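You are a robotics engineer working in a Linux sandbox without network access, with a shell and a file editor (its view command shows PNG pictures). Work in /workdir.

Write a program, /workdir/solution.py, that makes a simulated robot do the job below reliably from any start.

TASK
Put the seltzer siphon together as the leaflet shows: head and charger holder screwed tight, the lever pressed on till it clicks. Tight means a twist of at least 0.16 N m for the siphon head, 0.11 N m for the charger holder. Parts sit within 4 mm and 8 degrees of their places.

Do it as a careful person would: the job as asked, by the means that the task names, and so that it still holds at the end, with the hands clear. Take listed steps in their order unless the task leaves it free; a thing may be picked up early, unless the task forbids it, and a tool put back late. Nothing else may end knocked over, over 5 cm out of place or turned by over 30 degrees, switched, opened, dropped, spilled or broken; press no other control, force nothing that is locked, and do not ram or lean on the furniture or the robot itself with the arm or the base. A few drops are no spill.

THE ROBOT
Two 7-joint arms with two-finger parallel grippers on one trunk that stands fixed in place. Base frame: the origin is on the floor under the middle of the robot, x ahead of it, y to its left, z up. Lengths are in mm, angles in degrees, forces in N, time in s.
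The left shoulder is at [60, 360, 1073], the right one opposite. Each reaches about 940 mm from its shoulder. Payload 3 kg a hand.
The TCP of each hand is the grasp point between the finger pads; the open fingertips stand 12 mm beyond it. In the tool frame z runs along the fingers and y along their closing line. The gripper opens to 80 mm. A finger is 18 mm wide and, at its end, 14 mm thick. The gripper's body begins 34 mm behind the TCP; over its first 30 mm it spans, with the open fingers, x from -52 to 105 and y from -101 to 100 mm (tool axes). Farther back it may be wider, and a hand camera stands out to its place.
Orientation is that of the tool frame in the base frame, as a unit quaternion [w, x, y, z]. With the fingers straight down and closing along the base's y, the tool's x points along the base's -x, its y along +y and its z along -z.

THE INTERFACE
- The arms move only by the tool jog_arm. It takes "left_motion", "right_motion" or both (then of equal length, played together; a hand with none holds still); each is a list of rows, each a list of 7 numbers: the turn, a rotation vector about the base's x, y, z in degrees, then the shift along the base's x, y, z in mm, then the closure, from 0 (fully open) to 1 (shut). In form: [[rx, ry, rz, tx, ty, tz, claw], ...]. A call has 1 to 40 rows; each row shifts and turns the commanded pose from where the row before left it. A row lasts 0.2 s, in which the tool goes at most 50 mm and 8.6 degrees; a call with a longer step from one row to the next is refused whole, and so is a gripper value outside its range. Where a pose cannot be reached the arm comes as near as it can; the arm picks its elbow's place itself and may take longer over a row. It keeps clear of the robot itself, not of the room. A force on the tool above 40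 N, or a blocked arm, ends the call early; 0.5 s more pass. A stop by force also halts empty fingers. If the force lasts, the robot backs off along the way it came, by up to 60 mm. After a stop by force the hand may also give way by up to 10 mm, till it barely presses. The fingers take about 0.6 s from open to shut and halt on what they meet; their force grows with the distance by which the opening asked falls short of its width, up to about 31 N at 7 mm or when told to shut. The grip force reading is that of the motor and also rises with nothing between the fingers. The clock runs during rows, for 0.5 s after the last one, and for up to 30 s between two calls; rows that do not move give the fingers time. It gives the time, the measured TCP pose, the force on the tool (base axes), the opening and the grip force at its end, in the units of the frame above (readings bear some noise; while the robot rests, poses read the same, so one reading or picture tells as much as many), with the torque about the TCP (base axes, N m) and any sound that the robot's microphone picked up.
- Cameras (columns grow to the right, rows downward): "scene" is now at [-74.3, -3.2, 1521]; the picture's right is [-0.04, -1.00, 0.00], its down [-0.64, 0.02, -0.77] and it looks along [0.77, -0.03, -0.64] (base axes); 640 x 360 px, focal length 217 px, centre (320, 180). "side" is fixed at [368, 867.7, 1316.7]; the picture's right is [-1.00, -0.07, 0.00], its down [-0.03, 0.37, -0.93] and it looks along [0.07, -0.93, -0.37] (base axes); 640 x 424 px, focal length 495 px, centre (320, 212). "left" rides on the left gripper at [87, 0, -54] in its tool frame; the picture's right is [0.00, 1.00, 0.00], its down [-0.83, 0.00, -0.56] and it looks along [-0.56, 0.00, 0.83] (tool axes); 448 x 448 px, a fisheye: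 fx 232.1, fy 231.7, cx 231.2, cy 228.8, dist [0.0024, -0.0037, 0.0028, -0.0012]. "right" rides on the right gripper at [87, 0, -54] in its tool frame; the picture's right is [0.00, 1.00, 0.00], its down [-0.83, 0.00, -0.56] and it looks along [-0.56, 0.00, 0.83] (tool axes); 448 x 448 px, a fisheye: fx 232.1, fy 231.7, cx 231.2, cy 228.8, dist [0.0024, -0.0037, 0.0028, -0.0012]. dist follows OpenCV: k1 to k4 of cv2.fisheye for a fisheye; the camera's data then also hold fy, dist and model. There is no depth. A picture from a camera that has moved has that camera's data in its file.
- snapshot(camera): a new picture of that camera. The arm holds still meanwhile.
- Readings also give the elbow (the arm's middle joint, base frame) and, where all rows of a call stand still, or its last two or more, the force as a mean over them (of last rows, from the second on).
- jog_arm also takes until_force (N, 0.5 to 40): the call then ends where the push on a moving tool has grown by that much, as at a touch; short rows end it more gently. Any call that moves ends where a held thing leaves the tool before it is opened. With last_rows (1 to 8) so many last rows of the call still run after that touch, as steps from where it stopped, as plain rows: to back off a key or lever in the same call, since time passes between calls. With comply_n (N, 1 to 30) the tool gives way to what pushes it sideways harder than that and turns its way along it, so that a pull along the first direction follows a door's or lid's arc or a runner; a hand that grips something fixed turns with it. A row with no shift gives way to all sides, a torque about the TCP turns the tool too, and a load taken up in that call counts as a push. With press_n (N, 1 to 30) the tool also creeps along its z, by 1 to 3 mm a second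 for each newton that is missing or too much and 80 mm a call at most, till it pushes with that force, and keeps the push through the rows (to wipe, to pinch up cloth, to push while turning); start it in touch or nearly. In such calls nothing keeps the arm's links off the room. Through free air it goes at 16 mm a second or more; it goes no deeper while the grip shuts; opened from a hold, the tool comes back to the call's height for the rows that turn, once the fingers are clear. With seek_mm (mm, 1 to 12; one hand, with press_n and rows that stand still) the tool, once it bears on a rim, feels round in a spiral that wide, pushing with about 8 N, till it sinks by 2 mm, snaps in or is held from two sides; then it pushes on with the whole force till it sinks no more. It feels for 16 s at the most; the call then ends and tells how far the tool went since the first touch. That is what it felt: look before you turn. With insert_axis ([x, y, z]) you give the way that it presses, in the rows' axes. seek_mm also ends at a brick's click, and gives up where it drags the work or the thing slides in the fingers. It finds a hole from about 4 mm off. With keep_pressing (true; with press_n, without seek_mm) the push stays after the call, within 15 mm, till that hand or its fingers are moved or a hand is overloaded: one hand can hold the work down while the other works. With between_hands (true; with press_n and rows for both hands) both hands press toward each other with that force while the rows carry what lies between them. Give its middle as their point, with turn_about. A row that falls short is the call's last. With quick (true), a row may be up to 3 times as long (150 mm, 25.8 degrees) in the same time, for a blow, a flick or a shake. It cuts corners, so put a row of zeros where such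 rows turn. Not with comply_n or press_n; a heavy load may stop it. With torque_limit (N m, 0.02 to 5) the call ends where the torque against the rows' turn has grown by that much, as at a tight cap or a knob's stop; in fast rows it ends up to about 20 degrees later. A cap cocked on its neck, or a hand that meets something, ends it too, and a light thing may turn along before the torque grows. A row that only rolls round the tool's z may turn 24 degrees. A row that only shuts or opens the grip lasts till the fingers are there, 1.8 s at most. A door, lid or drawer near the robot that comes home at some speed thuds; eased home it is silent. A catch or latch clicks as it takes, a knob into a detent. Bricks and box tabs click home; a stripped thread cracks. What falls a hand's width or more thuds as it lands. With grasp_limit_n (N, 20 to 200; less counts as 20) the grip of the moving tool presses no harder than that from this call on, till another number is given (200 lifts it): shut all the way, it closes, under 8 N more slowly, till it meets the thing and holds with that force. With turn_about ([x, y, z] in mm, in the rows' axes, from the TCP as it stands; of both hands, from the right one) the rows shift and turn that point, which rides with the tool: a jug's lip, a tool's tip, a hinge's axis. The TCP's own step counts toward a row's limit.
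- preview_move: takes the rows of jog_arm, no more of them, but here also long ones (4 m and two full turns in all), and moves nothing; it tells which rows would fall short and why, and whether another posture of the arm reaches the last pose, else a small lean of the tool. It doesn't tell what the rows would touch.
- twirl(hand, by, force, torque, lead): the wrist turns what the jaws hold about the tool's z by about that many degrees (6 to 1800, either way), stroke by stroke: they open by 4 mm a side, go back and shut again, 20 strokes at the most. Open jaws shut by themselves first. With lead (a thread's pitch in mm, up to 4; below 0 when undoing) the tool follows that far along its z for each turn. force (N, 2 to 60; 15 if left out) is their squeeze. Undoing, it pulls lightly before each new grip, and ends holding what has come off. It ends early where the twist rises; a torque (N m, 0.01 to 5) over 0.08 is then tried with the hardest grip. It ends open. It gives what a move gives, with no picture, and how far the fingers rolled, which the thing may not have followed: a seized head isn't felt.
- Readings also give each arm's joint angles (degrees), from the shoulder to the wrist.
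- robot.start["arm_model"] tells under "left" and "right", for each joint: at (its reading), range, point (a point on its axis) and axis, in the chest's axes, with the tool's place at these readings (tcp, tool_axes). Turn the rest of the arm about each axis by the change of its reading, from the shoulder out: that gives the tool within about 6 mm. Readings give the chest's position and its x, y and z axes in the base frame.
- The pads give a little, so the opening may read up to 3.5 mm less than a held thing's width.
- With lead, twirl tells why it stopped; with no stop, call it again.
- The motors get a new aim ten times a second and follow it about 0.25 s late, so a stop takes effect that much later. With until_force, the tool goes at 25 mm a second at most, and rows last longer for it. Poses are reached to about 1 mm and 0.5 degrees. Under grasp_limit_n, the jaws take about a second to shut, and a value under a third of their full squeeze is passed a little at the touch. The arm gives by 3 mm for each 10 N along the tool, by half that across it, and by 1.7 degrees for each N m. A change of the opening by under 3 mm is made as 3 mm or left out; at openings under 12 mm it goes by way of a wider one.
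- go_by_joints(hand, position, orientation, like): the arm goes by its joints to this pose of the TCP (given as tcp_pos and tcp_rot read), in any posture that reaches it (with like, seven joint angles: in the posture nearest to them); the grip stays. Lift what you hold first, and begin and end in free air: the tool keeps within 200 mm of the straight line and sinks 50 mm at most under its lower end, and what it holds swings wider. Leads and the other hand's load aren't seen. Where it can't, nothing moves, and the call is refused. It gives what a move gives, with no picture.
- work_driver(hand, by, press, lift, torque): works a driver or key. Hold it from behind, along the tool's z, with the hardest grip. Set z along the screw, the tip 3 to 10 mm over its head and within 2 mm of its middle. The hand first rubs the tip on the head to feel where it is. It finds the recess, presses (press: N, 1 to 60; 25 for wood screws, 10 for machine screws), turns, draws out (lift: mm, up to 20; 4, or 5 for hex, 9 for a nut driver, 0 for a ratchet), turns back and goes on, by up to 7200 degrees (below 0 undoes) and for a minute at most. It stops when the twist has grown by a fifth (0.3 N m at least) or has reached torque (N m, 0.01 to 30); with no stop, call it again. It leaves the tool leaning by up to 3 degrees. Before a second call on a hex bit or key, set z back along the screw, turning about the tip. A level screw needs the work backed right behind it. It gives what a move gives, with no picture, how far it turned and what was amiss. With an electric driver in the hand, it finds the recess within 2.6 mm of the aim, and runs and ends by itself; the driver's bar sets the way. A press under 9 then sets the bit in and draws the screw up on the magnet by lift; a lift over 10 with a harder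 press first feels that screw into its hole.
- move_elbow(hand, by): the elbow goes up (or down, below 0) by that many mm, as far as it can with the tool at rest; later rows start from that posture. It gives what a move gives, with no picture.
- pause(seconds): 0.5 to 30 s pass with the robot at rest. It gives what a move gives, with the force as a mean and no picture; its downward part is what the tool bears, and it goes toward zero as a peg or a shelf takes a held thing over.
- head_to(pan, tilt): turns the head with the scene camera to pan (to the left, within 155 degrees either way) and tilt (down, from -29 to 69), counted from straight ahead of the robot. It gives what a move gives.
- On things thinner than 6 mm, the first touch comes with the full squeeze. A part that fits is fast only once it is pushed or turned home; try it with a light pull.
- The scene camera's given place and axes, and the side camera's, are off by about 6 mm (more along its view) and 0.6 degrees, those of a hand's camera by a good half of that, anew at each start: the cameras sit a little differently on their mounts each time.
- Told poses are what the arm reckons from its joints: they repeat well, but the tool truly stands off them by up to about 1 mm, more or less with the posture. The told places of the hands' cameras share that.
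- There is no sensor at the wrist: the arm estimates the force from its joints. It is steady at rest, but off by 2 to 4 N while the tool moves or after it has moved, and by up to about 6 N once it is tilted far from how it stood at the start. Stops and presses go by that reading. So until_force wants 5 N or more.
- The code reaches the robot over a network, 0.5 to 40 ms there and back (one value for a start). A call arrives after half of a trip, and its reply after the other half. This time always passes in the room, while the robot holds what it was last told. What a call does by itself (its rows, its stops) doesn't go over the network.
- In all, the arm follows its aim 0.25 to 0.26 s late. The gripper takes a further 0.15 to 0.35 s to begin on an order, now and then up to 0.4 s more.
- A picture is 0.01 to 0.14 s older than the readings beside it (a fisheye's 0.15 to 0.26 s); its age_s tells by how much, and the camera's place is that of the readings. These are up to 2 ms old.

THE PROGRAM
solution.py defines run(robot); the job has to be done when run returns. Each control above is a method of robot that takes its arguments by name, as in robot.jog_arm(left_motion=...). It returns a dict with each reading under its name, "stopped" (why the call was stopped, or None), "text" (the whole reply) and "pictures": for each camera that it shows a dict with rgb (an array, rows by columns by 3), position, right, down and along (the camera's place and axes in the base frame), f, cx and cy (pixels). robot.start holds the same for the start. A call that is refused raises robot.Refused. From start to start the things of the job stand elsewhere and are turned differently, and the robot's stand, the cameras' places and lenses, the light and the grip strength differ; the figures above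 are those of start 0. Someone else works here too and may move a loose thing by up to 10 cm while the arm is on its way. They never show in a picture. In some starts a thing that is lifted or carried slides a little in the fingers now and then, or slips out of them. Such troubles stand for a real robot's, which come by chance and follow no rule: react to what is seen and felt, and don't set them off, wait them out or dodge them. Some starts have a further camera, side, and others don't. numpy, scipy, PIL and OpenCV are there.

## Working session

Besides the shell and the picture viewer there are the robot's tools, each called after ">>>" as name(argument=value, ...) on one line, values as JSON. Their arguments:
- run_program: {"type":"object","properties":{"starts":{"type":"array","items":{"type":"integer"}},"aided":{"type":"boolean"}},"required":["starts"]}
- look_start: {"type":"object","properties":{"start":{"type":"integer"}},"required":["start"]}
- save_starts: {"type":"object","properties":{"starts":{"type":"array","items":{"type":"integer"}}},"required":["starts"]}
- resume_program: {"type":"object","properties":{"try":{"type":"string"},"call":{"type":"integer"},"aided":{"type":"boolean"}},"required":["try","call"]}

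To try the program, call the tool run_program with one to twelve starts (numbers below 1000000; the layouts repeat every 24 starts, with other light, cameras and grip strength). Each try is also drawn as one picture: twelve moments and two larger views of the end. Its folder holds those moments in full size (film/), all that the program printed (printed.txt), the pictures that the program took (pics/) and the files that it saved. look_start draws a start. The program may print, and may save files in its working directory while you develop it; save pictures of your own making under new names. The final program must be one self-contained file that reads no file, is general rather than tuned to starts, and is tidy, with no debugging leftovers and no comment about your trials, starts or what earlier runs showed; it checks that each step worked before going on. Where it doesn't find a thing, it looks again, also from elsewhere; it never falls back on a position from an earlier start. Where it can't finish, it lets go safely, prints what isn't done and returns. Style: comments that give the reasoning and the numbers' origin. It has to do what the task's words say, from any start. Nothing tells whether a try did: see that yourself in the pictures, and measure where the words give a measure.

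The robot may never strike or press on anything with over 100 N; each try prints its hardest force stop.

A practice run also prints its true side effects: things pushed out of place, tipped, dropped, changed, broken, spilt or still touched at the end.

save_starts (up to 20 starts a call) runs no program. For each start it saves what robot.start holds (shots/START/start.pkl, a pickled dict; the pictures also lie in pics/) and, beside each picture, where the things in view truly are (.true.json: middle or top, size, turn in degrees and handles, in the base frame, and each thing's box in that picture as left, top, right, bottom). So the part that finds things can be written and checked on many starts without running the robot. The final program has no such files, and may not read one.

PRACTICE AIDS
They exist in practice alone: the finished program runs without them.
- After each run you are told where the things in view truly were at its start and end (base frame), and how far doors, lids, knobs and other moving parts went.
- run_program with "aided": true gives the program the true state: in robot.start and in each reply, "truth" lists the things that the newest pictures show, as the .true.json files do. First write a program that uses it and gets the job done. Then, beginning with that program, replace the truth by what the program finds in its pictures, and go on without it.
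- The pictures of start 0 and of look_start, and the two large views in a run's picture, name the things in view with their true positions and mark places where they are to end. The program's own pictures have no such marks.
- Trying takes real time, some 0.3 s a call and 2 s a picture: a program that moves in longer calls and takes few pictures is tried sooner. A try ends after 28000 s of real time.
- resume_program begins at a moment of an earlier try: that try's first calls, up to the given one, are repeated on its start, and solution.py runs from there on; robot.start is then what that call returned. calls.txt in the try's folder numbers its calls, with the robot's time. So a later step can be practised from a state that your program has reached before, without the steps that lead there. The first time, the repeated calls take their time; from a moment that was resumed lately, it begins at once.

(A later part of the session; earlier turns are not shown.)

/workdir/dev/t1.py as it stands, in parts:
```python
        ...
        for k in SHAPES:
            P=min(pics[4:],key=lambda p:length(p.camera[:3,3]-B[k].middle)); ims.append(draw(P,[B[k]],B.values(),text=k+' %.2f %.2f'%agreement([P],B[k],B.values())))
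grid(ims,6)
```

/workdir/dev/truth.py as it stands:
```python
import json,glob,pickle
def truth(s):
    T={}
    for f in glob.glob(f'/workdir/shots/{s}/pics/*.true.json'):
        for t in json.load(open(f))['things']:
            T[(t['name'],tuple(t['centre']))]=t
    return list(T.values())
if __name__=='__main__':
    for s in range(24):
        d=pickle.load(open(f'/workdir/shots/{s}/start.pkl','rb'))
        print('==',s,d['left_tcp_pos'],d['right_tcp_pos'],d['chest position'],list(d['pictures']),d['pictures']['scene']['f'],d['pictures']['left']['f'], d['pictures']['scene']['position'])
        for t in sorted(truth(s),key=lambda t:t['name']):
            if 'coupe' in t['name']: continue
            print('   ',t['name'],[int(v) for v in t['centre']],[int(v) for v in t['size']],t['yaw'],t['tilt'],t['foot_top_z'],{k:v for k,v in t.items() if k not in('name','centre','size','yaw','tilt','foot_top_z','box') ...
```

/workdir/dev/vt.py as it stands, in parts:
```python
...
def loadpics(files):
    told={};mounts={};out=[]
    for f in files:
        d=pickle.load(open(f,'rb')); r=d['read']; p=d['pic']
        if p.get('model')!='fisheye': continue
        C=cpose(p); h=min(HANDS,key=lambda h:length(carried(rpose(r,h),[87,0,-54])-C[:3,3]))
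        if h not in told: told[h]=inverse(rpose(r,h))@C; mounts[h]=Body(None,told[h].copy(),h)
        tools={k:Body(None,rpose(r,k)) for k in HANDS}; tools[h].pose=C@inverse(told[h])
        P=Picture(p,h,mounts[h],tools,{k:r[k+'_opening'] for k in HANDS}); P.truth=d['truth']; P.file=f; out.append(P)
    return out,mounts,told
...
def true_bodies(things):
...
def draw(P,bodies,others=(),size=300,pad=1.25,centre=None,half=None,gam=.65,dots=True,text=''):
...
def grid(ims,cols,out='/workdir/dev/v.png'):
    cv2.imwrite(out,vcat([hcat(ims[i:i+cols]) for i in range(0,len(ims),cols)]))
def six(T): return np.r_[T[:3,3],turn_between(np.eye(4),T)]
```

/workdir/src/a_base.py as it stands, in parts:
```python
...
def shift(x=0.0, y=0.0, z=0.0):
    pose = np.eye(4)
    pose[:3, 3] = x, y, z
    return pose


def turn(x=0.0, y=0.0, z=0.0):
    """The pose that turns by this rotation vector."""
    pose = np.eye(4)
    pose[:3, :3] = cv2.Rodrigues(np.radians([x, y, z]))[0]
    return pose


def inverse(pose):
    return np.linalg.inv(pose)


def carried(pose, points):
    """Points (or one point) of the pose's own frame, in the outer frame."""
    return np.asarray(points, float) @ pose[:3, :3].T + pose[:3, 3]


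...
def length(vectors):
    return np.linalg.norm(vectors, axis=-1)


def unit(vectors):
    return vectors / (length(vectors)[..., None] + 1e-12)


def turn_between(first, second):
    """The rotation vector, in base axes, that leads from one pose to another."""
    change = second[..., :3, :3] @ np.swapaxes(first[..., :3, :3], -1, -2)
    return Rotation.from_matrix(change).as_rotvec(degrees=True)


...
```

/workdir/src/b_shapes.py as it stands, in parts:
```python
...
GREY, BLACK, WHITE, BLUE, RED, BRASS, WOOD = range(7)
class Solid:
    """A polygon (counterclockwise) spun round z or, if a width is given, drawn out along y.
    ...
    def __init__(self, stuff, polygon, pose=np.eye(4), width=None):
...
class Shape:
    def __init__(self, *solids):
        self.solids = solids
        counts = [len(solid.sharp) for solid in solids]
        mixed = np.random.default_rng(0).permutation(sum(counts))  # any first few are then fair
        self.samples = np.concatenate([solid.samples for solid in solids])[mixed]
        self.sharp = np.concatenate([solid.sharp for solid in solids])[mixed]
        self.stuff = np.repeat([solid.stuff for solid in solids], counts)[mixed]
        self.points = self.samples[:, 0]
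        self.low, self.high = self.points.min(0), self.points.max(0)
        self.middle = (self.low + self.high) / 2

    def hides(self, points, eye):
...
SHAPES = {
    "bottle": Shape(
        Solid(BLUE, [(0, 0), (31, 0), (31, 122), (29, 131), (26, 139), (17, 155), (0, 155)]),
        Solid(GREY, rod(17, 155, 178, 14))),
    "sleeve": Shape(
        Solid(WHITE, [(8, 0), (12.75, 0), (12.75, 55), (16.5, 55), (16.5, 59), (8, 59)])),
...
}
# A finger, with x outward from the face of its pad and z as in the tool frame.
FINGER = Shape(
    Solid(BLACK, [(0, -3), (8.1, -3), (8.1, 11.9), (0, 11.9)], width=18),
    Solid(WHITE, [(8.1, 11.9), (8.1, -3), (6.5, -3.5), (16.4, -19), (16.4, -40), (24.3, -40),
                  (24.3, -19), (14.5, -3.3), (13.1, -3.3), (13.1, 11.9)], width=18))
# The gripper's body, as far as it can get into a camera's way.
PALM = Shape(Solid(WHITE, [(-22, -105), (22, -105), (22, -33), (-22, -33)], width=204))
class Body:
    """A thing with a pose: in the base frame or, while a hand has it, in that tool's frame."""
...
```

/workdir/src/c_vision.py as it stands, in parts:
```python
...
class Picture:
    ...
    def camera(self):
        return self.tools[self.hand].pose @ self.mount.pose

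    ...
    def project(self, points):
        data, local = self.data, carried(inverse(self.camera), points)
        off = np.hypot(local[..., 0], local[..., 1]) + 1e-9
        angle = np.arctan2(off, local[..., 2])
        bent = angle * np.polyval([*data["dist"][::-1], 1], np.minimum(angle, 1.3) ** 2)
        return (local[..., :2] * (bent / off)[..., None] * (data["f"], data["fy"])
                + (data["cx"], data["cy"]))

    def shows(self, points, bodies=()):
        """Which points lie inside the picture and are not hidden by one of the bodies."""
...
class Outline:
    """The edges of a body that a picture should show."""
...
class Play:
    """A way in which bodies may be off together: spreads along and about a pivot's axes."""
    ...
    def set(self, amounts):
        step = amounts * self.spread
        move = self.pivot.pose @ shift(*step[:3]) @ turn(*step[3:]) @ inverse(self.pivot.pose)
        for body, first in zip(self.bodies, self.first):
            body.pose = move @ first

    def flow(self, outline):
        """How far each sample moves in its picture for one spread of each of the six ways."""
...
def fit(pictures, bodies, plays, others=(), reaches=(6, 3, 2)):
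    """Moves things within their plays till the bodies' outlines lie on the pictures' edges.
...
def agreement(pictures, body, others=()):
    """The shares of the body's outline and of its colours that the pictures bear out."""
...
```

```bash
cd /workdir && cat >> src/c_vision.py <<'E'

# Evenly strewn points in a six-sided box (steps of square roots of primes never line up).
STREWN = (np.arange(4000)[:, None] * np.sqrt([2, 3, 5, 7, 11, 13]) + 0.5) % 1 * 2 - 1


def search(pictures, bodies, play, others=(), count=400):
    """Sets the play to the best of many tries within its spreads, and returns its score.

    This gets within reach of fit(). bodies(picture) lists what is looked for in a picture.
    """
    tries = STREWN[:count]
    scores, due = np.zeros(count), 5.0
    for picture in pictures:
        for body in bodies(picture):
            outline = Outline(picture, body, others, most=90)
            if len(outline.points):
                pixels = outline.pixels + np.tensordot(tries, play.flow(outline), (1, 1))
                strength = outline.strength(pixels, 1.5)
                weight = outline.weight * np.where(outline.border, 1, 0.5)
                scores += strength / (strength + 0.25) @ weight
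                due += weight.sum()
    play.set(tries[scores.argmax()])
    return scores.max() / due

E
cat > dev/t3.py <<'E'
from vt import *
FO=[];MM=[];ERR={}
for d in sorted(glob.glob('/workdir/runs/023*')):
    s=int(d[-2:])
    pics,mounts,told=loadpics(sorted(glob.glob(d+'/s0*.pkl')))
    B=true_bodies(truth(s%24)); T={k:b.pose.copy() for k,b in B.items()}
    names=[k for k in ('bottle','seal','charger','holder','sleeve','lever','head','rack','tube')]
    use=[B[k] for k in names]
    for h in HANDS:
        search([p for p in pics if p.hand==h],lambda p:p.fingers[h],Play([mounts[h]],[7,7,5,0,0,0],mounts[h].pose),count=1500)
    def plays(): return [Play([m],[3,3,3,.6,.6,.6]) for m in mounts.values()]+[Play([B[k]],[3,3,.1,0,0,3*(k in('holder','lever','head','rack'))]) for k in names]+[Play([p.tools[p.hand] for p in g],[.5,.5,.5,.05,.05,.05]) for g in (pics[:3],pics[3:4],pics[4:7],pics[7:])]
    fit(pics,use,plays(),B.values(),reaches=(6,3,2))
    m1={h:mounts[h].pose.copy() for h in HANDS}
    for k in names: ERR.setdefault(k,[]).append(six(B[k].pose@inverse(T[k])@shift(*T[k][:3,3]))-np.r_[T[k][:3,3],0,0,0])
    F={h:[f for p in pics if p.hand==h for f in p.fingers[h]] for h in HANDS}
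    f0={h:F[h][0].pose.copy() for h in HANDS}
    fit(pics,use,plays()+[Play(F[h],[3,3,3,0,0,0],np.eye(4)) for h in HANDS],B.values(),reaches=(3,2,2))
    for h in HANDS:
        fo=F[h][0].pose[:3,3]-f0[h][:3,3]; FO.append(fo); MM.append(np.r_[m1[h][:3,3]-told[h][:3,3],turn_between(told[h],m1[h])])
        if s<54: print(s,h[0],MM[-1],'finger',fo)
print('finger',np.mean(FO,0),np.std(FO,0)); print('mount',np.mean(MM,0),np.std(MM,0))
for k in ERR: print(k,np.mean(ERR[k],0)[[0,1,5]],np.std(ERR[k],0)[[0,1,5]])
E
cd dev && python3 t3.py
```

```text
48 l [-0.59  4.2   4.16  0.13 -0.14  0.18] finger [ 0.95 -0.43 -2.52]
48 r [-2.31 -0.51  6.5  -0.02  0.24 -0.04] finger [ 1.12 -1.86 -1.85]
49 l [ 3.96 -1.09 -1.81 -0.36  0.36 -0.19] finger [ 2.63  0.23 -2.66]
49 r [-0.36 -0.85  1.17 -0.37  0.05  0.06] finger [ 1.74  1.13 -3.09]
50 l [1.2  1.19 7.25 0.09 0.03 0.11] finger [ 2.16  0.07 -2.21]
50 r [-4.13  1.63  4.84 -0.02 -0.02  0.11] finger [ 0.99 -0.85 -2.58]
51 l [-2.78  0.31  0.13 -0.21  0.25 -0.41] finger [ 2.86  0.84 -2.88]
51 r [ 3.57  5.57  5.52  0.48 -0.74 -0.11] finger [-8.02 -4.6   0.33]
53 l [-7.43  1.98  9.33 -0.03 -0.03 -0.03] finger [ 2.91  0.2  -3.1 ]
53 r [ 0.84  4.05  6.34  0.74 -0.66  0.34] finger [-4.78 -5.45  0.97]
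finger [ 1.02 -0.54 -2.38] [2.44 1.5  0.97]
mount [-0.91  0.99  3.24 -0.03 -0.05 -0.09] [3.45 2.   3.94 0.29 0.29 0.23]
bottle [ 0.23  0.02 -0.  ] [0.71 0.65 0.  ]
seal [-0.31 -0.19 -0.  ] [0.65 0.96 0.  ]
charger [-0.28 -0.22 -0.  ] [0.79 0.86 0.  ]
holder [-0.29  0.45  0.21] [0.68 0.81 0.4 ]
sleeve [-0.62 -0.55  0.  ] [0.64 0.87 0.  ]
lever [-0.18  0.05  0.1 ] [0.87 0.87 0.52]
head [0.28 0.17 0.66] [0.83 0.74 0.83]
rack [-0.87 -0.14  0.07] [0.9  1.01 0.26]
tube [-0.53 -0.37  0.  ] [0.89 0.8  0.  ]
```

```bash
cd /workdir && python3 - <<'E'
f='src/b_shapes.py'; s=open(f).read()
a=s.index('FINGER = Shape('); b=s.index("# The gripper's body")
s=s[:a]+'''FINGER = Shape(
    Solid(BLACK, [(0, -6), (8, -6), (8, 8.6), (0, 8.6)], width=20),
    Solid(WHITE, [(8, 8.6), (8, -6), (6.4, -6.5), (16.2, -22), (16.2, -40), (24, -40),
                  (24, -22), (14.3, -6.3), (13, -6.3), (13, 8.6)], width=20))
'''+s[b:]
open(f,'w').write(s)
E
cd dev && sed -i 's/\[7,7,5,0,0,0\]/[8,9,6,0,0,0]/' t3.py && cat >> t3.py <<'E'
E
python3 - <<'E'
s=open('t3.py').read()
s=s.replace("FO=[];","ACC={0:[],80:[]};FO=[];")
s=s.replace("    F={h:","""    for P in pics:
        S=14; op=P.fingers[P.hand][0].pose[1,3]
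        y=np.arange(-10,30,1/S); z=np.arange(-38,15,1/S)
        for sg in (1,-1):
            X=np.stack(np.broadcast_arrays(10,sg*(y[None]+op),z[:,None]),-1)
            uv=P.project(carried(P.tools[P.hand].pose,X)).astype(np.float32)
            ACC[0 if op<10 else 80].append(cv2.remap(P.data['rgb'][:,:,::-1].copy(),uv,None,cv2.INTER_CUBIC))
    F={h:""",1)
s+="""
ims=[]
for k in ACC:
    im=(255*(np.mean(ACC[k],0)/255.)**.7).astype(np.uint8)
    for a in range(-10,30,5):
        for b in range(-35,15,5):
            c=(int((a+10)*S),int((b+38)*S)); cv2.drawMarker(im,c,(0,200,0),0,7); cv2.putText(im,f'{a},{b}',(c[0]+3,c[1]-3),0,.3,(0,0,255))
    ims.append(im)
grid(ims,2)
"""
open('t3.py','w').write(s)
E
python3 t3.py
```

```text
48 l [-0.01  4.09  1.4   0.12 -0.15  0.14] finger [ 0.49 -0.39 -1.38]
48 r [-1.72 -0.47  3.71 -0.    0.22 -0.04] finger [ 0.75 -1.95 -0.58]
49 l [ 4.41 -1.08 -4.48 -0.37  0.35 -0.17] finger [ 2.23  0.26 -1.63]
49 r [ 0.14 -0.77 -1.62 -0.36  0.06  0.1 ] finger [ 1.3   1.06 -1.79]
50 l [1.77 1.17 4.47 0.09 0.   0.11] finger [ 1.72  0.07 -0.96]
50 r [-3.67  1.62  2.13 -0.01 -0.02  0.1 ] finger [ 0.42 -0.88 -1.44]
51 l [-2.49  0.36 -2.48 -0.21  0.25 -0.36] finger [ 2.28  0.87 -1.71]
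51 r [-5.18 -1.85  5.62 -0.47  0.44 -0.43] finger [ 0.99  0.94 -2.08]
53 l [-7.82  2.24  6.81 -0.03  0.09  0.15] finger [ 2.23  0.18 -1.62]
53 r [ 2.63  5.19  0.88  0.36 -0.24  0.34] finger [-6.02 -4.58  4.7 ]
finger [ 0.91 -0.28 -1.22] [1.67 1.12 1.28]
mount [-0.82  0.75  0.53 -0.09  0.01 -0.08] [3.5  1.92 3.97 0.24 0.25 0.23]
bottle [ 0.2  -0.04 -0.  ] [0.83 0.63 0.  ]
seal [-0.45  0.08 -0.  ] [0.61 0.91 0.  ]
charger [-0.22 -0.19 -0.  ] [0.61 0.76 0.  ]
holder [-0.21 -0.09  0.21] [0.95 0.69 0.39]
sleeve [-0.02  0.2   0.  ] [0.54 0.81 0.  ]
lever [-0.2  -0.34  0.08] [0.69 1.   0.51]
head [ 0.34 -0.54  0.57] [0.98 1.05 0.84]
rack [-0.43  0.32  0.07] [0.84 0.99 0.25]
tube [0.14 0.11 0.  ] [0.77 0.89 0.  ]
```

View /workdir/dev/v.png

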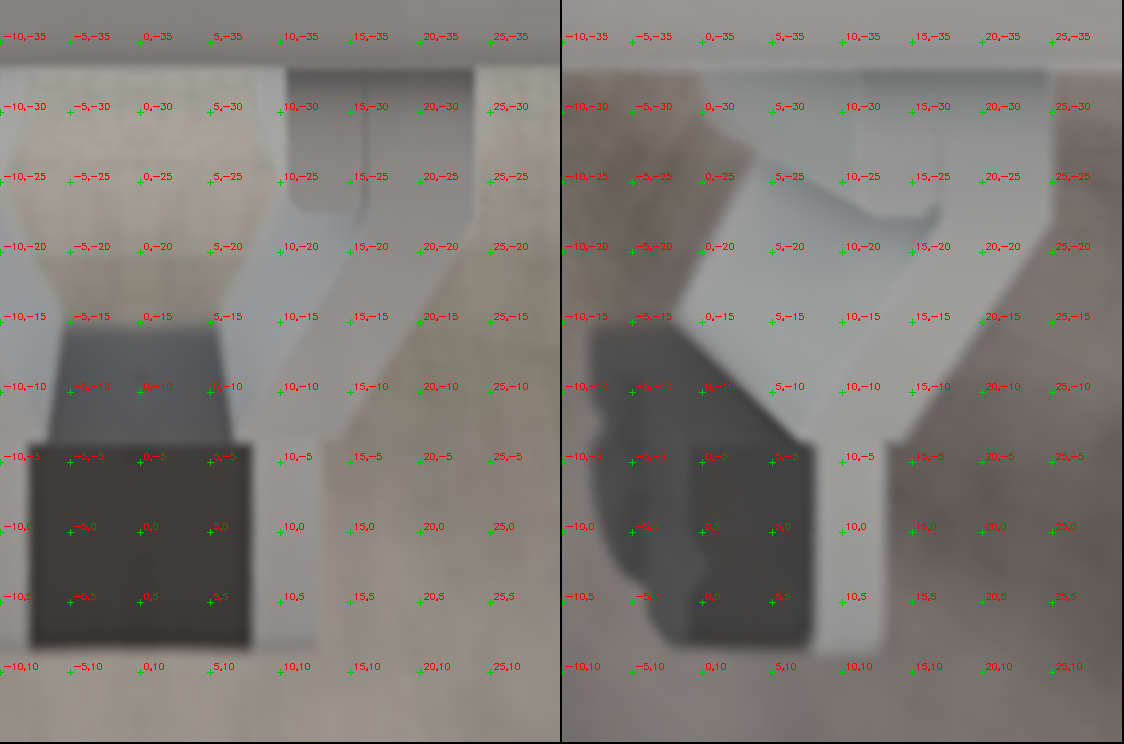

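```bash
cd /workdir && python3 - <<'E'
f='src/b_shapes.py'; s=open(f).read()
a=s.index('# A finger, with x'); b=s.index("# The gripper's body")
s=s[:a]+'''# A finger, with x outward from the face of its pad and z as in the tool frame. Only the
# outer part of the black pad has edges that show against any background.
FINGER = Shape(
    Solid(BLACK, [(0, -6), (8, -6), (8, 8.8), (0, 8.8)], width=18.4),
    Solid(GREY, [(8.2, 8.8), (8.2, -9), (16.2, -22), (16.2, -40), (24, -40), (24, -22), (13, -5),
                 (13, 8.8)], width=18),
    trusted=lambda points: abs(points[:, 0] - 5) < 3.1)
'''+s[b:]
s=s.replace("""    def __init__(self, *solids):
        self.solids = solids
        counts = [len(solid.sharp) for solid in solids]
        mixed = np.random.default_rng(0).permutation(sum(counts))  # any first few are then fair
        self.samples = np.concatenate([solid.samples for solid in solids])[mixed]
        self.sharp = np.concatenate([solid.sharp for solid in solids])[mixed]
        self.stuff = np.repeat([solid.stuff for solid in solids], counts)[mixed]
        self.points = self.samples[:, 0]
        self.low, self.high = self.points.min(0), self.points.max(0)
        self.middle = (self.low + self.high) / 2
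""","""    def __init__(self, *solids, trusted=None):
        self.solids = solids
        samples = np.concatenate([solid.samples for solid in solids])
        self.low, self.high = samples[:, 0].min(0), samples[:, 0].max(0)
        self.middle = (self.low + self.high) / 2
        mixed = np.random.default_rng(0).permutation(len(samples))  # any first few are then fair
        if trusted:
            mixed = mixed[trusted(samples[mixed, 0])]
        self.samples, self.points = samples[mixed], samples[mixed, 0]
        self.sharp = np.concatenate([solid.sharp for solid in solids])[mixed]
        self.stuff = np.concatenate([[solid.stuff] * len(solid.sharp) for solid in solids])[mixed]
""")
open(f,'w').write(s)
E
cd dev && python3 t3.py | tail -11
cat > t4.py <<'E'
from vt import *
for d in ('005_start1','006_start1'):
    pics,mounts,told=loadpics(sorted(glob.glob(f'/workdir/runs/{d}/s0*.pkl')))
    print(d,[(p.file.split('/')[-1][1:-4],p.hand[0]) for p in pics])
for d in ('007','015','016','018'):
    pics,mounts,told=loadpics(sorted(glob.glob(f'/workdir/runs/{d}_start12/s0*.pkl')))
    print(d,[(p.file.split('/')[-1][1:-4],p.hand[0]) for p in pics])
E
python3 t4.py
```

```text
finger [ 1.68 -0.03 -1.43] [0.9  0.67 0.43]
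mount [-0.7   0.39  0.14 -0.1  -0.03 -0.1 ] [3.92 1.83 4.38 0.23 0.22 0.23]
bottle [ 0.04  0.08 -0.  ] [1.12 0.95 0.  ]
seal [-0.47  0.24 -0.  ] [0.61 0.89 0.  ]
charger [-0.08  0.   -0.  ] [0.6  0.64 0.  ]
holder [ 0.05 -0.38  0.17] [0.63 0.65 0.41]
sleeve [0.14 0.67 0.  ] [0.47 0.79 0.  ]
lever [-0.26 -0.4   0.07] [0.72 1.14 0.43]
head [ 0.44 -0.75  0.58] [0.89 1.31 0.82]
rack [-0.3   0.64  0.11] [0.83 0.95 0.27]
tube [0.37 0.48 0.  ] [0.67 0.82 0.  ]
005_start1 [('001_body', 'l'), ('002_body', 'l'), ('003_seal', 'l'), ('004_seal', 'l'), ('005_tube', 'l'), ('006_tube', 'l'), ('007_sleeve', 'l'), ('008_charger', 'r'), ('009_charger', 'r'), ('010_head', 'r'), ('011_head', 'r'), ('012_head', 'r'), ('013_head', 'r'), ('014_head', 'r'), ('015_lever', 'r'), ('016_lever', 'r'), ('017_holder', 'r'), ('018_holder', 'r')]
006_start1 [('001_hand', 'r'), ('002_hand', 'r'), ('003_hand', 'r'), ('004_hand', 'r'), ('005_fingers', 'r'), ('006_fingers', 'r'), ('007_fingers', 'r'), ('008_fingers', 'r'), ('009_lever', 'r'), ('010_lever', 'r'), ('011_holder', 'r'), ('012_holder', 'r')]
007 [('001_held', 'l'), ('002_above', 'l'), ('003_obs', 'r'), ('004_after', 'l'), ('005_obs', 'r'), ('007_held', 'l'), ('008_above', 'l'), ('009_obs', 'r'), ('010_after', 'l'), ('011_obs', 'r'), ('013_held', 'l'), ('014_above', 'l'), ('015_obs', 'r'), ('016_after', 'l'), ('017_obs', 'r')]
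015 [('002_lever', 'r'), ('003_above', 'r'), ('004_obs', 'l'), ('006_after', 'r'), ('007_obs', 'l'), ('009_charger', 'r'), ('010_above', 'r'), ('011_obs', 'l'), ('013_after', 'r'), ('014_obs', 'l')]
016 [('001_above', 'r'), ('002_obs', 'l'), ('004_after', 'r'), ('005_obs', 'l'), ('008_holder', 'r'), ('009_holder', 'r'), ('012_above', 'r'), ('014_on', 'r')]
018 [('003_above', 'r'), ('005_on', 'r'), ('009_on', 'r')]
```

```bash
cd /workdir && python3 - <<'E'
f='src/b_shapes.py'; s=open(f).read()
a=s.index('FINGER = Shape('); b=s.index("# The gripper's body")
s=s[:a]+'''FINGER = Shape(
    Solid(BLACK, [(0, -6.2), (9, -6.2), (9, 8.6), (0, 8.6)], width=18.4),
    Solid(GREY, [(9.2, 8.6), (9.2, -9), (17, -22), (17, -40), (25, -40), (25, -22), (14, -5),
                 (14, 8.6)], width=18),
    trusted=lambda points: abs(points[:, 0] - 6) < 3.1)
'''+s[b:]
open(f,'w').write(s)
f='dev/vt.py'; s=open(f).read()
s=s.replace("{k:r[k+'_opening'] for k in HANDS}","{k:r[k+'_opening'] or -1.8 for k in HANDS}")
open(f,'w').write(s)
E
cd dev && python3 t3.py | tail -11
cat > t4.py <<'E'
from vt import *
ims=[]
for d in ('005_start1','006_start1'):
    pics,mounts,told=loadpics(sorted(glob.glob(f'/workdir/runs/{d}/s0*.pkl')))
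    for h in mounts:
        own=[p for p in pics if p.hand==h]
        search(own,lambda p:p.fingers[h],Play([mounts[h]],[8,9,6,0,0,0],mounts[h].pose),count=1500)
        fit(own,[],[Play([mounts[h]],[3,3,3,.3,.3,.3])])
    for P in pics:
        k=P.file.split('_')[-1][:-4].replace('body','bottle')
        if k not in SHAPES or (d[2]=='5' and k in('lever','holder')): continue
        B=true_bodies(P.truth)
        if k not in B: continue
        p0=B[k].pose[:3,3].copy(); g=[B[k]]+([B['peg']] if k=='seal' else [])
        fit([P],[B[k]],[Play(g,[.7,.7,.5,0,0,1])],B.values())
        print(k,B[k].pose[:3,3]-p0)
        ims.append(draw(P,g,B.values(),size=440,pad=1.1,text=k+' %.2f %.2f'%agreement([P],B[k],B.values())))
grid(ims[:4]+ims[5:9]+ims[10:],4)
E
python3 t4.py
```

```text
finger [ 0.42 -0.02 -0.8 ] [0.83 0.66 0.32]
mount [ 0.12  0.45 -0.5  -0.09 -0.13 -0.1 ] [3.81 1.89 4.32 0.23 0.23 0.23]
bottle [-0.1   0.15 -0.  ] [1.13 0.96 0.  ]
seal [-0.6   0.37 -0.  ] [0.61 1.01 0.  ]
charger [-0.12  0.09 -0.  ] [0.58 0.75 0.  ]
holder [ 0.08 -0.64  0.16] [0.63 0.63 0.4 ]
sleeve [0.23 1.08 0.  ] [0.49 1.02 0.  ]
lever [-0.29 -0.49  0.06] [0.69 1.3  0.43]
head [ 0.37 -0.93  0.54] [0.9  1.52 0.84]
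rack [-0.22  0.92  0.12] [0.87 1.1  0.27]
tube [0.5  0.81 0.  ] [0.69 1.07 0.  ]
bottle [ 0.89 -0.35 -0.15]
bottle [ 0.75 -0.91  0.71]
seal [-1.15 -0.77  0.58]
seal [-0.82 -0.91  1.22]
tube [1.08 0.34 0.82]
tube [ 0.79 -0.65  0.24]
sleeve [-0.02  0.11  1.06]
charger [ 1.22 -0.79 -0.18]
charger [2.04 0.07 2.24]
head [ 0.69 -1.06 -0.29]
head [0.73 0.59 0.37]
head [ 0.66 -0.02  3.08]
head [0.74 0.28 1.58]
head [-0.68  0.74  0.27]
lever [-0.11 -1.32 -1.28]
lever [ 0.26 -1.43  0.34]
holder [-0.36 -0.38  0.25]
holder [-0.09 -0.19  0.67]
```

View /workdir/dev/v.png

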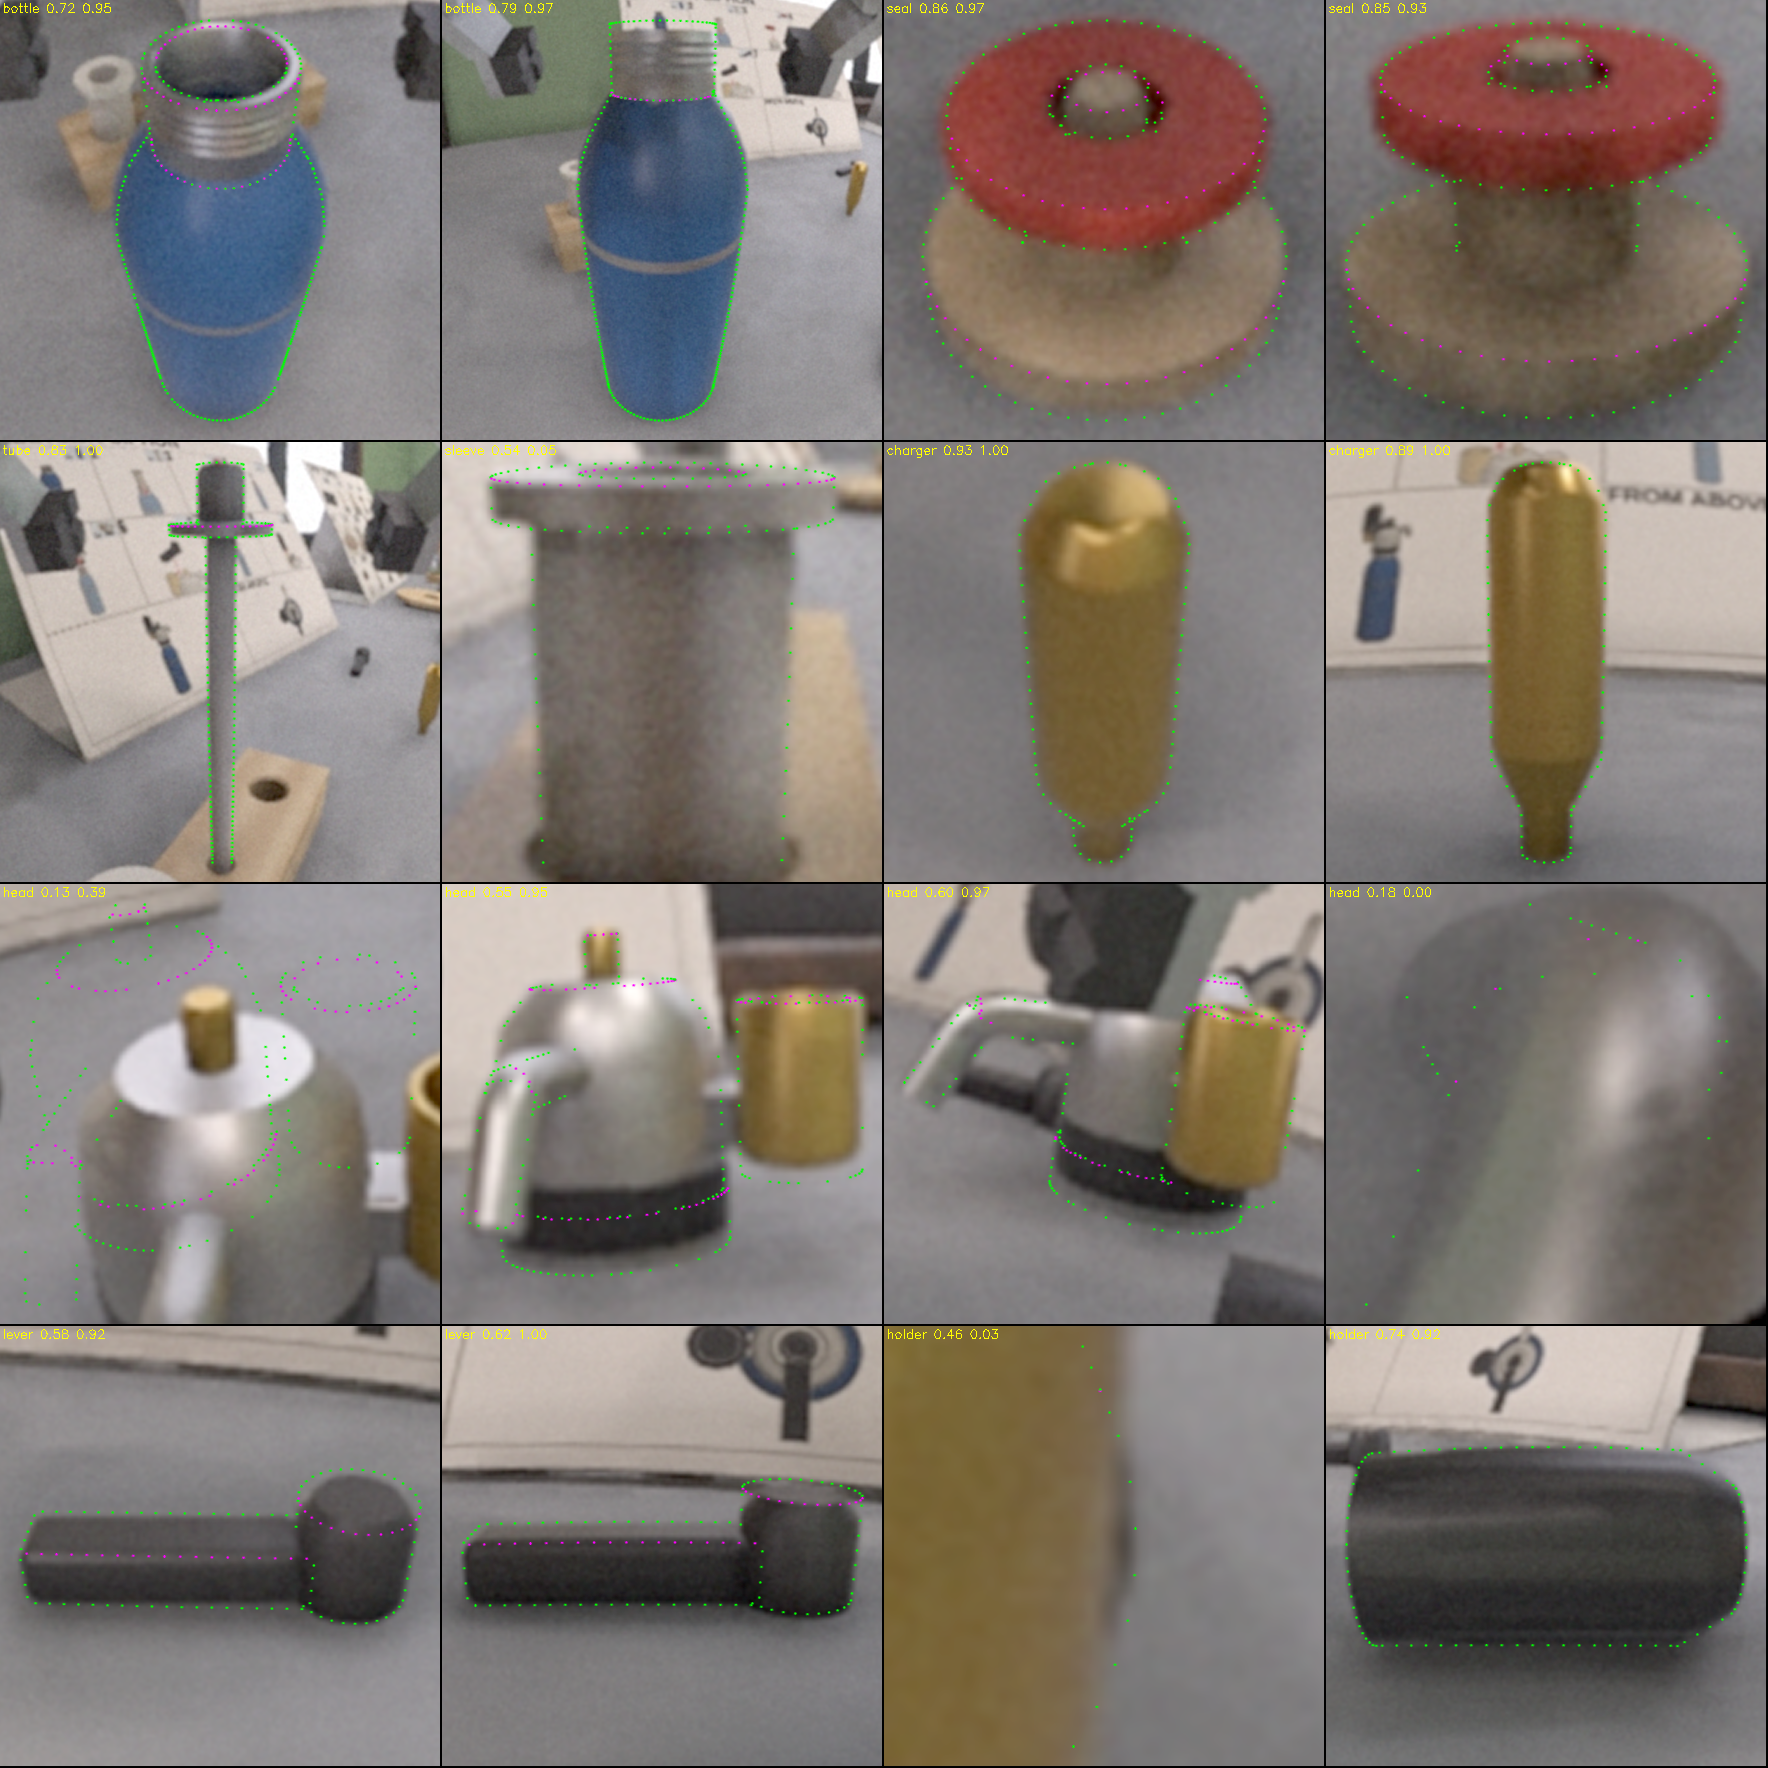

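```bash
cd /workdir/dev && cat > t5.py <<'E'
from vt import *
ims=[]
fs=sorted(glob.glob('/workdir/runs/015_start12/s0*.pkl')+glob.glob('/workdir/runs/016_start12/s0*.pkl')+glob.glob('/workdir/runs/018_start12/s0*.pkl'))
pics,mounts,told=loadpics(fs)
for h in mounts:
    own=[p for p in pics if p.hand==h]
    search(own,lambda p:p.fingers[h],Play([mounts[h]],[8,9,6,0,0,0],mounts[h].pose),count=1500)
    fit(own,[],[Play([mounts[h]],[3,3,3,.2,.2,.2])]); print(h,mounts[h].pose[:3,3]-told[h][:3,3])
for P in pics:
    n=P.file.split('/')[-2][:3]+P.file.split('/')[-1][1:-4]
    if n not in('015004_obs','015006_after','015007_obs','016005_obs','016004_after','018009_on'): continue
    B=true_bodies(P.truth); k='head'
    g=[b for kk,b in B.items() if kk in('head','lever','charger','holder','bottle') and length(b.pose[:2,3]-B['bottle'].pose[:2,3])<60 and b.pose[2,3]<955]
    p0=B[k].pose[:3,3].copy()
    fit([P],g,[Play(g,[1.5,1.5,.5,0,0,1])],B.values())
    print(n,B[k].pose[:3,3]-p0)
    c=P.project(B[k].middle); d=length(B[k].middle-P.camera[:3,3])
    ims.append(draw(P,g,B.values(),size=600,centre=c,half=58*232/d,text=n+' %.2f %.2f'%agreement([P],B[k],B.values())))
grid(ims,3)
E
python3 t5.py
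```

```text
right [ 1.52 -0.81  0.66]
left [ 0.12 -3.67 -3.2 ]
015004_obs [-1.07 -3.22  1.37]
015006_after [-2.89 -1.58 -0.56]
015007_obs [-0.81 -3.05  1.4 ]
016004_after [-2.6  -2.29 -0.07]
016005_obs [-1.23 -3.22  1.07]
018009_on [ 3.08 -1.15 -0.13]
```

View /workdir/dev/v.png

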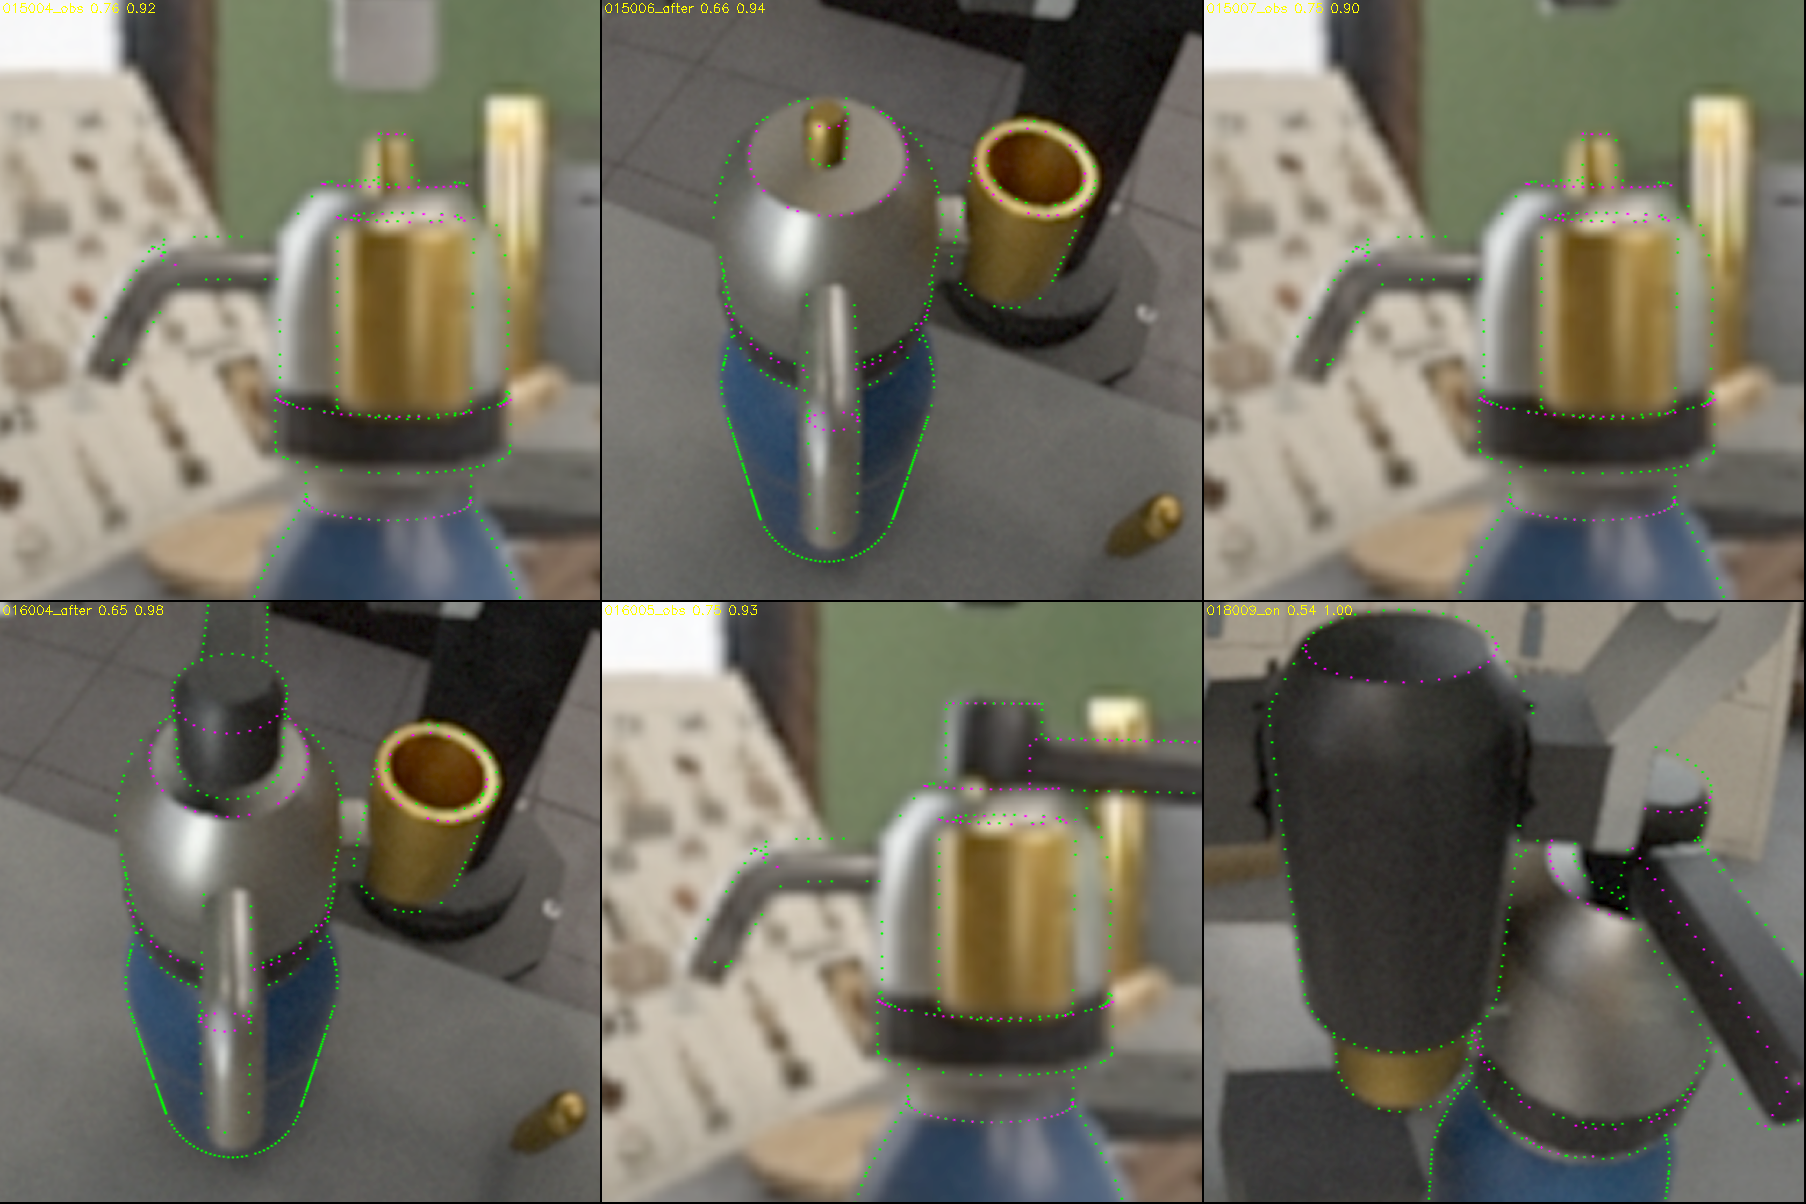

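```bash
cd /workdir/dev && cat > t6.py <<'E'
from vt import *
from scipy.optimize import least_squares
# per picture: where each small thing appears (pixel), against its true place; solve mount + lens
def measure(P,B,k):
    b=Body(B[k].shape,B[k].pose.copy()); others=[o for kk,o in B.items() if kk!=k]
    pv=P.camera.copy(); d=unit(b.middle-pv[:3,3]); x=unit(np.cross(d,[0,0,1])); pv[:3,:3]=np.c_[x,np.cross(d,x),d]; pv[:3,3]=b.middle
    if P.shows(carried(b.pose,b.shape.points[:200]),P.grippers+[o for kk,o in B.items() if kk not in(k,'rack')]).mean()<.9: return
    search([P],lambda p:[b],Play([b],[7,7,0,0,0,0],pv),others); fit([P],[b],[Play([b],[3,3,0,0,0,0],pv)],others,(3,2))
    a=agreement([P],b,others)
    if a[0]>.7 and length(b.middle-P.camera[:3,3])<650: return P.project(b.middle),carried(inverse(P.tools[P.hand].pose),B[k].middle)
R=[];RES=[]
for d in sorted(glob.glob('/workdir/runs/02[23]*')):
    s=int(d[-2:])
    pics,mounts,told=loadpics(sorted(glob.glob(d+'/s0*.pkl')))
    B=true_bodies(truth(s%24))
    for h in HANDS:
        own=[p for p in pics if p.hand==h]
        search(own,lambda p:p.fingers[h],Play([mounts[h]],[8,9,6,0,0,0],mounts[h].pose),count=1500)
        fit(own,[],[Play([mounts[h]],[3,3,3,.01,.01,.01])]); m0=mounts[h].pose.copy()
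        M=[m for P in own for k in('seal','sleeve','holder','lever','charger') if (m:=measure(P,B,k))]
        if len(M)<9: continue
        U=np.array([m[0] for m in M]); X=np.array([m[1] for m in M]); P=own[0]; c=np.array([P.data['cx'],P.data['cy']])
        pads=np.array([[9,y,z] for y in(-49,49) for z in(-6,9)]); UP_=P.project(carried(P.tools[h].pose,pads))
        def res(v,dz=0,fs=None):
            mounts[h].pose=shift(*v[:3])@m0@turn(*v[3:6]); f=1+v[6]/100
            a=(P.project(carried(P.tools[h].pose,X))-c)*f+c-U
            b=(P.project(carried(P.tools[h].pose,pads+[0,0,dz]))-c)*f+c-UP_
            return np.r_[a.ravel(),b.ravel()*3]
        row=[]
        for dz in(0,3.3):
            r=least_squares(res,np.zeros(7),args=(dz,),loss='soft_l1'); row+=[r.x[6],np.sqrt(np.mean(r.fun[:-8]**2))]
        R.append(row); print(s,h[0],len(M),np.array(row),P.data['f'])
print(np.mean(R,0),np.std(R,0))
E
python3 t6.py | tail -24
```

```text
48 r 10 [ 0.14  0.65 -0.67  0.65] 232.1
49 l 16 [ 0.52  0.37 -0.37  0.35] 232.1
49 r 16 [ 0.56  0.5  -0.32  0.58] 232.1
50 l 17 [ 0.19  0.31 -0.59  0.31] 232.1
50 r 17 [-0.13  0.42 -1.02  0.52] 232.1
51 l 16 [-0.1   0.54 -0.87  0.59] 232.1
51 r 15 [ 0.18  0.53 -0.75  0.62] 232.1
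53 l 15 [ 0.3   0.34 -0.79  0.32] 232.1
53 r 13 [ 0.39  0.21 -0.43  0.25] 232.1
56 l 18 [ 0.2   0.3  -0.76  0.33] 232.1
56 r 15 [-0.3   0.69 -0.92  0.79] 232.1
57 l 19 [ 0.65  0.61 -0.34  0.58] 232.1
57 r 14 [-0.7   0.7  -1.47  0.82] 232.1
59 l 12 [-0.09  0.5  -0.76  0.58] 232.1
59 r 18 [-0.06  0.33 -1.11  0.4 ] 232.1
60 l 15 [ 0.11  0.49 -0.75  0.55] 232.1
60 r 10 [ 0.32  0.19 -0.6   0.28] 232.1
65 l 16 [ 0.32  0.43 -0.45  0.42] 232.1
65 r 18 [ 0.49  0.33 -0.32  0.37] 232.1
67 l 18 [-0.12  0.38 -1.12  0.45] 232.1
67 r 13 [ 0.24  0.36 -0.56  0.5 ] 232.1
69 l 13 [ 0.04  0.55 -1.01  0.63] 232.1
69 r 9 [1.75 0.99 0.86 0.93] 232.1
[ 0.23  0.42 -0.55  0.46] [0.36 0.16 0.38 0.16]
```

```bash
cd /workdir/dev && cat > t7.py <<'E'
from vt import *
ims=[]
fs=sorted(sum([glob.glob(f'/workdir/runs/{r}_start12/s0*.pkl') for r in('007','015','016','018')],[]))
pics,mounts,told=loadpics(fs)
for P in pics:
    h=P.hand; mounts[h].pose=told[h].copy()
    n=P.file.split('/')[-2][:3]+P.file.split('/')[-1][1:-4]
    sc=search([P],lambda p:p.fingers[h],Play([mounts[h]],[8,9,6,0,0,0],mounts[h].pose),count=1500)
    fit([P],[],[Play([mounts[h]],[3,3,3,.01,.01,.01])])
    B=true_bodies(P.truth); out=''
    for k in B:
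        if k in('rack','peg') or length(B[k].middle-P.camera[:3,3])>260: continue
        b=Body(B[k].shape,B[k].pose.copy()); o=[x for kk,x in B.items() if kk!=k]
        fit([P],[b],[Play([b],[2,2,.01,0,0,0])],o)
        if agreement([P],b,o)[0]>.6 and 'obs' not in n: out+=' %s %s@%d'%(k,np.round(P.tools[h].pose[:3,:3].T@(b.pose[:3,3]-B[k].pose[:3,3]),1)[:2],carried(inverse(P.tools[h].pose),b.middle)[2])
    print(n,h[0],'op %.0f'%(2*P.fingers[h][0].pose[1,3]),'%.2f'%sc,mounts[h].pose[:3,3]-told[h][:3,3],out)
E
python3 t7.py
```

```text
007001_held l op 31 0.59 [ 1.31 -3.26 -4.2 ]  tube [ 1.4 -1.2]@188
007002_above l op 31 0.65 [ 1.02 -3.36 -4.02]  bottle [ 1.1 -0.6]@155
007003_obs r op 80 0.60 [ 1.57 -1.32  0.62] 
007004_after l op 45 0.62 [ 0.6  -3.19 -3.68]  sleeve [0.4 0.4]@65 charger [3.4 2.4]@163
007005_obs r op 80 0.59 [ 1.6  -1.31  0.63] 
007007_held l op 32 0.60 [ 0.98 -3.13 -4.05] 
007008_above l op 32 0.62 [ 1.34 -3.37 -4.1 ]  sleeve [-0.7 -0. ]@52 charger [2.3 1.6]@172
007009_obs r op 80 0.59 [ 1.55 -1.31  0.61] 
007010_after l op 45 0.61 [ 1.18 -3.31 -4.  ]  sleeve [-0.1  0.1]@67
007011_obs r op 80 0.59 [ 1.57 -1.3   0.62] 
007013_held l op 11 0.54 [-0.83 -2.98 -2.7 ]  tube [-1.6 -0. ]@87
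007014_above l op 11 0.65 [ 1.25 -3.59 -3.88]  sleeve [ 2.5 -0.5]@193 seal [ 2.1 -1.1]@162 tube [-1.  -0.6]@87
007015_obs r op 80 0.58 [ 1.57 -1.31  0.63] 
007016_after l op 35 0.64 [-0.08 -3.08 -3.87]  seal [ 2.7 -0. ]@185 tube [-3.4  0.4]@111
007017_obs r op 80 0.59 [ 1.57 -1.32  0.62] 
015002_lever r op 40 0.62 [ 2.48 -1.25  0.23]  bottle [-4.3  2.6]@-28 holder [3.  1.7]@44
015003_above r op -2 0.55 [ 1.42 -1.35  1.31]  bottle [-2.1  0.1]@163
015004_obs l op 80 0.66 [-0.21 -2.99 -3.5 ] 
015006_after r op 40 0.54 [ 1.75 -1.37  0.51]  bottle [-2.3 -0.1]@180 head [-1.9  0. ]@71
015007_obs l op 80 0.66 [-0.21 -2.99 -3.51] 
015009_charger r op 40 0.55 [ 1.83 -1.35  0.61]  bottle [-5.2 -4. ]@10 charger [-2.2 -1.2]@67
015010_above r op 17 0.65 [ 3.58 -1.   -0.39]  charger [-0.2 -0.9]@19 head [-0.4 -1.4]@75
015011_obs l op 80 0.64 [-0.2  -2.99 -3.49] 
015013_after r op 40 0.62 [ 1.46 -1.28  0.58]  charger [-0.4 -1.6]@78 head [-1.1 -1.6]@101
015014_obs l op 80 0.64 [-0.18 -2.98 -3.49] 
016001_above r op 18 0.54 [ 3.12 -1.52 -0.48]  bottle [-0.9 -0.2]@163
016002_obs l op 80 0.66 [-0.23 -2.98 -3.51] 
016004_after r op 40 0.53 [ 1.79 -1.41  0.33]  bottle [-2.1  0.1]@180
016005_obs l op 80 0.65 [-0.22 -2.98 -3.5 ] 
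016008_holder r op 60 0.56 [ 1.82 -1.31  0.57]  holder [0.3 0.5]@8
016009_holder r op 31 0.51 [ 3.13 -1.7  -0.06]  holder [-2.8 -0.3]@12
016012_above r op 32 0.53 [ 2.12 -1.38  0.32] 
016014_on r op 32 0.48 [ 2.03 -1.39  0.27]  holder [-2.8  1. ]@13
018003_above r op 32 0.55 [ 2.01 -1.38  0.37]  head [-3.   0.8]@104 lever [-1.6  1.3]@73
018005_on r op 32 0.50 [ 1.97 -1.38  0.39]  bottle [-1.9  1.1]@168 lever [-1.7  0.8]@29 holder [-2.1  0.5]@12
018009_on r op 32 0.58 [ 2.8  -1.02  0.16]  bottle [-1.  -2.5]@158 head [-1.8 -1.8]@49
```

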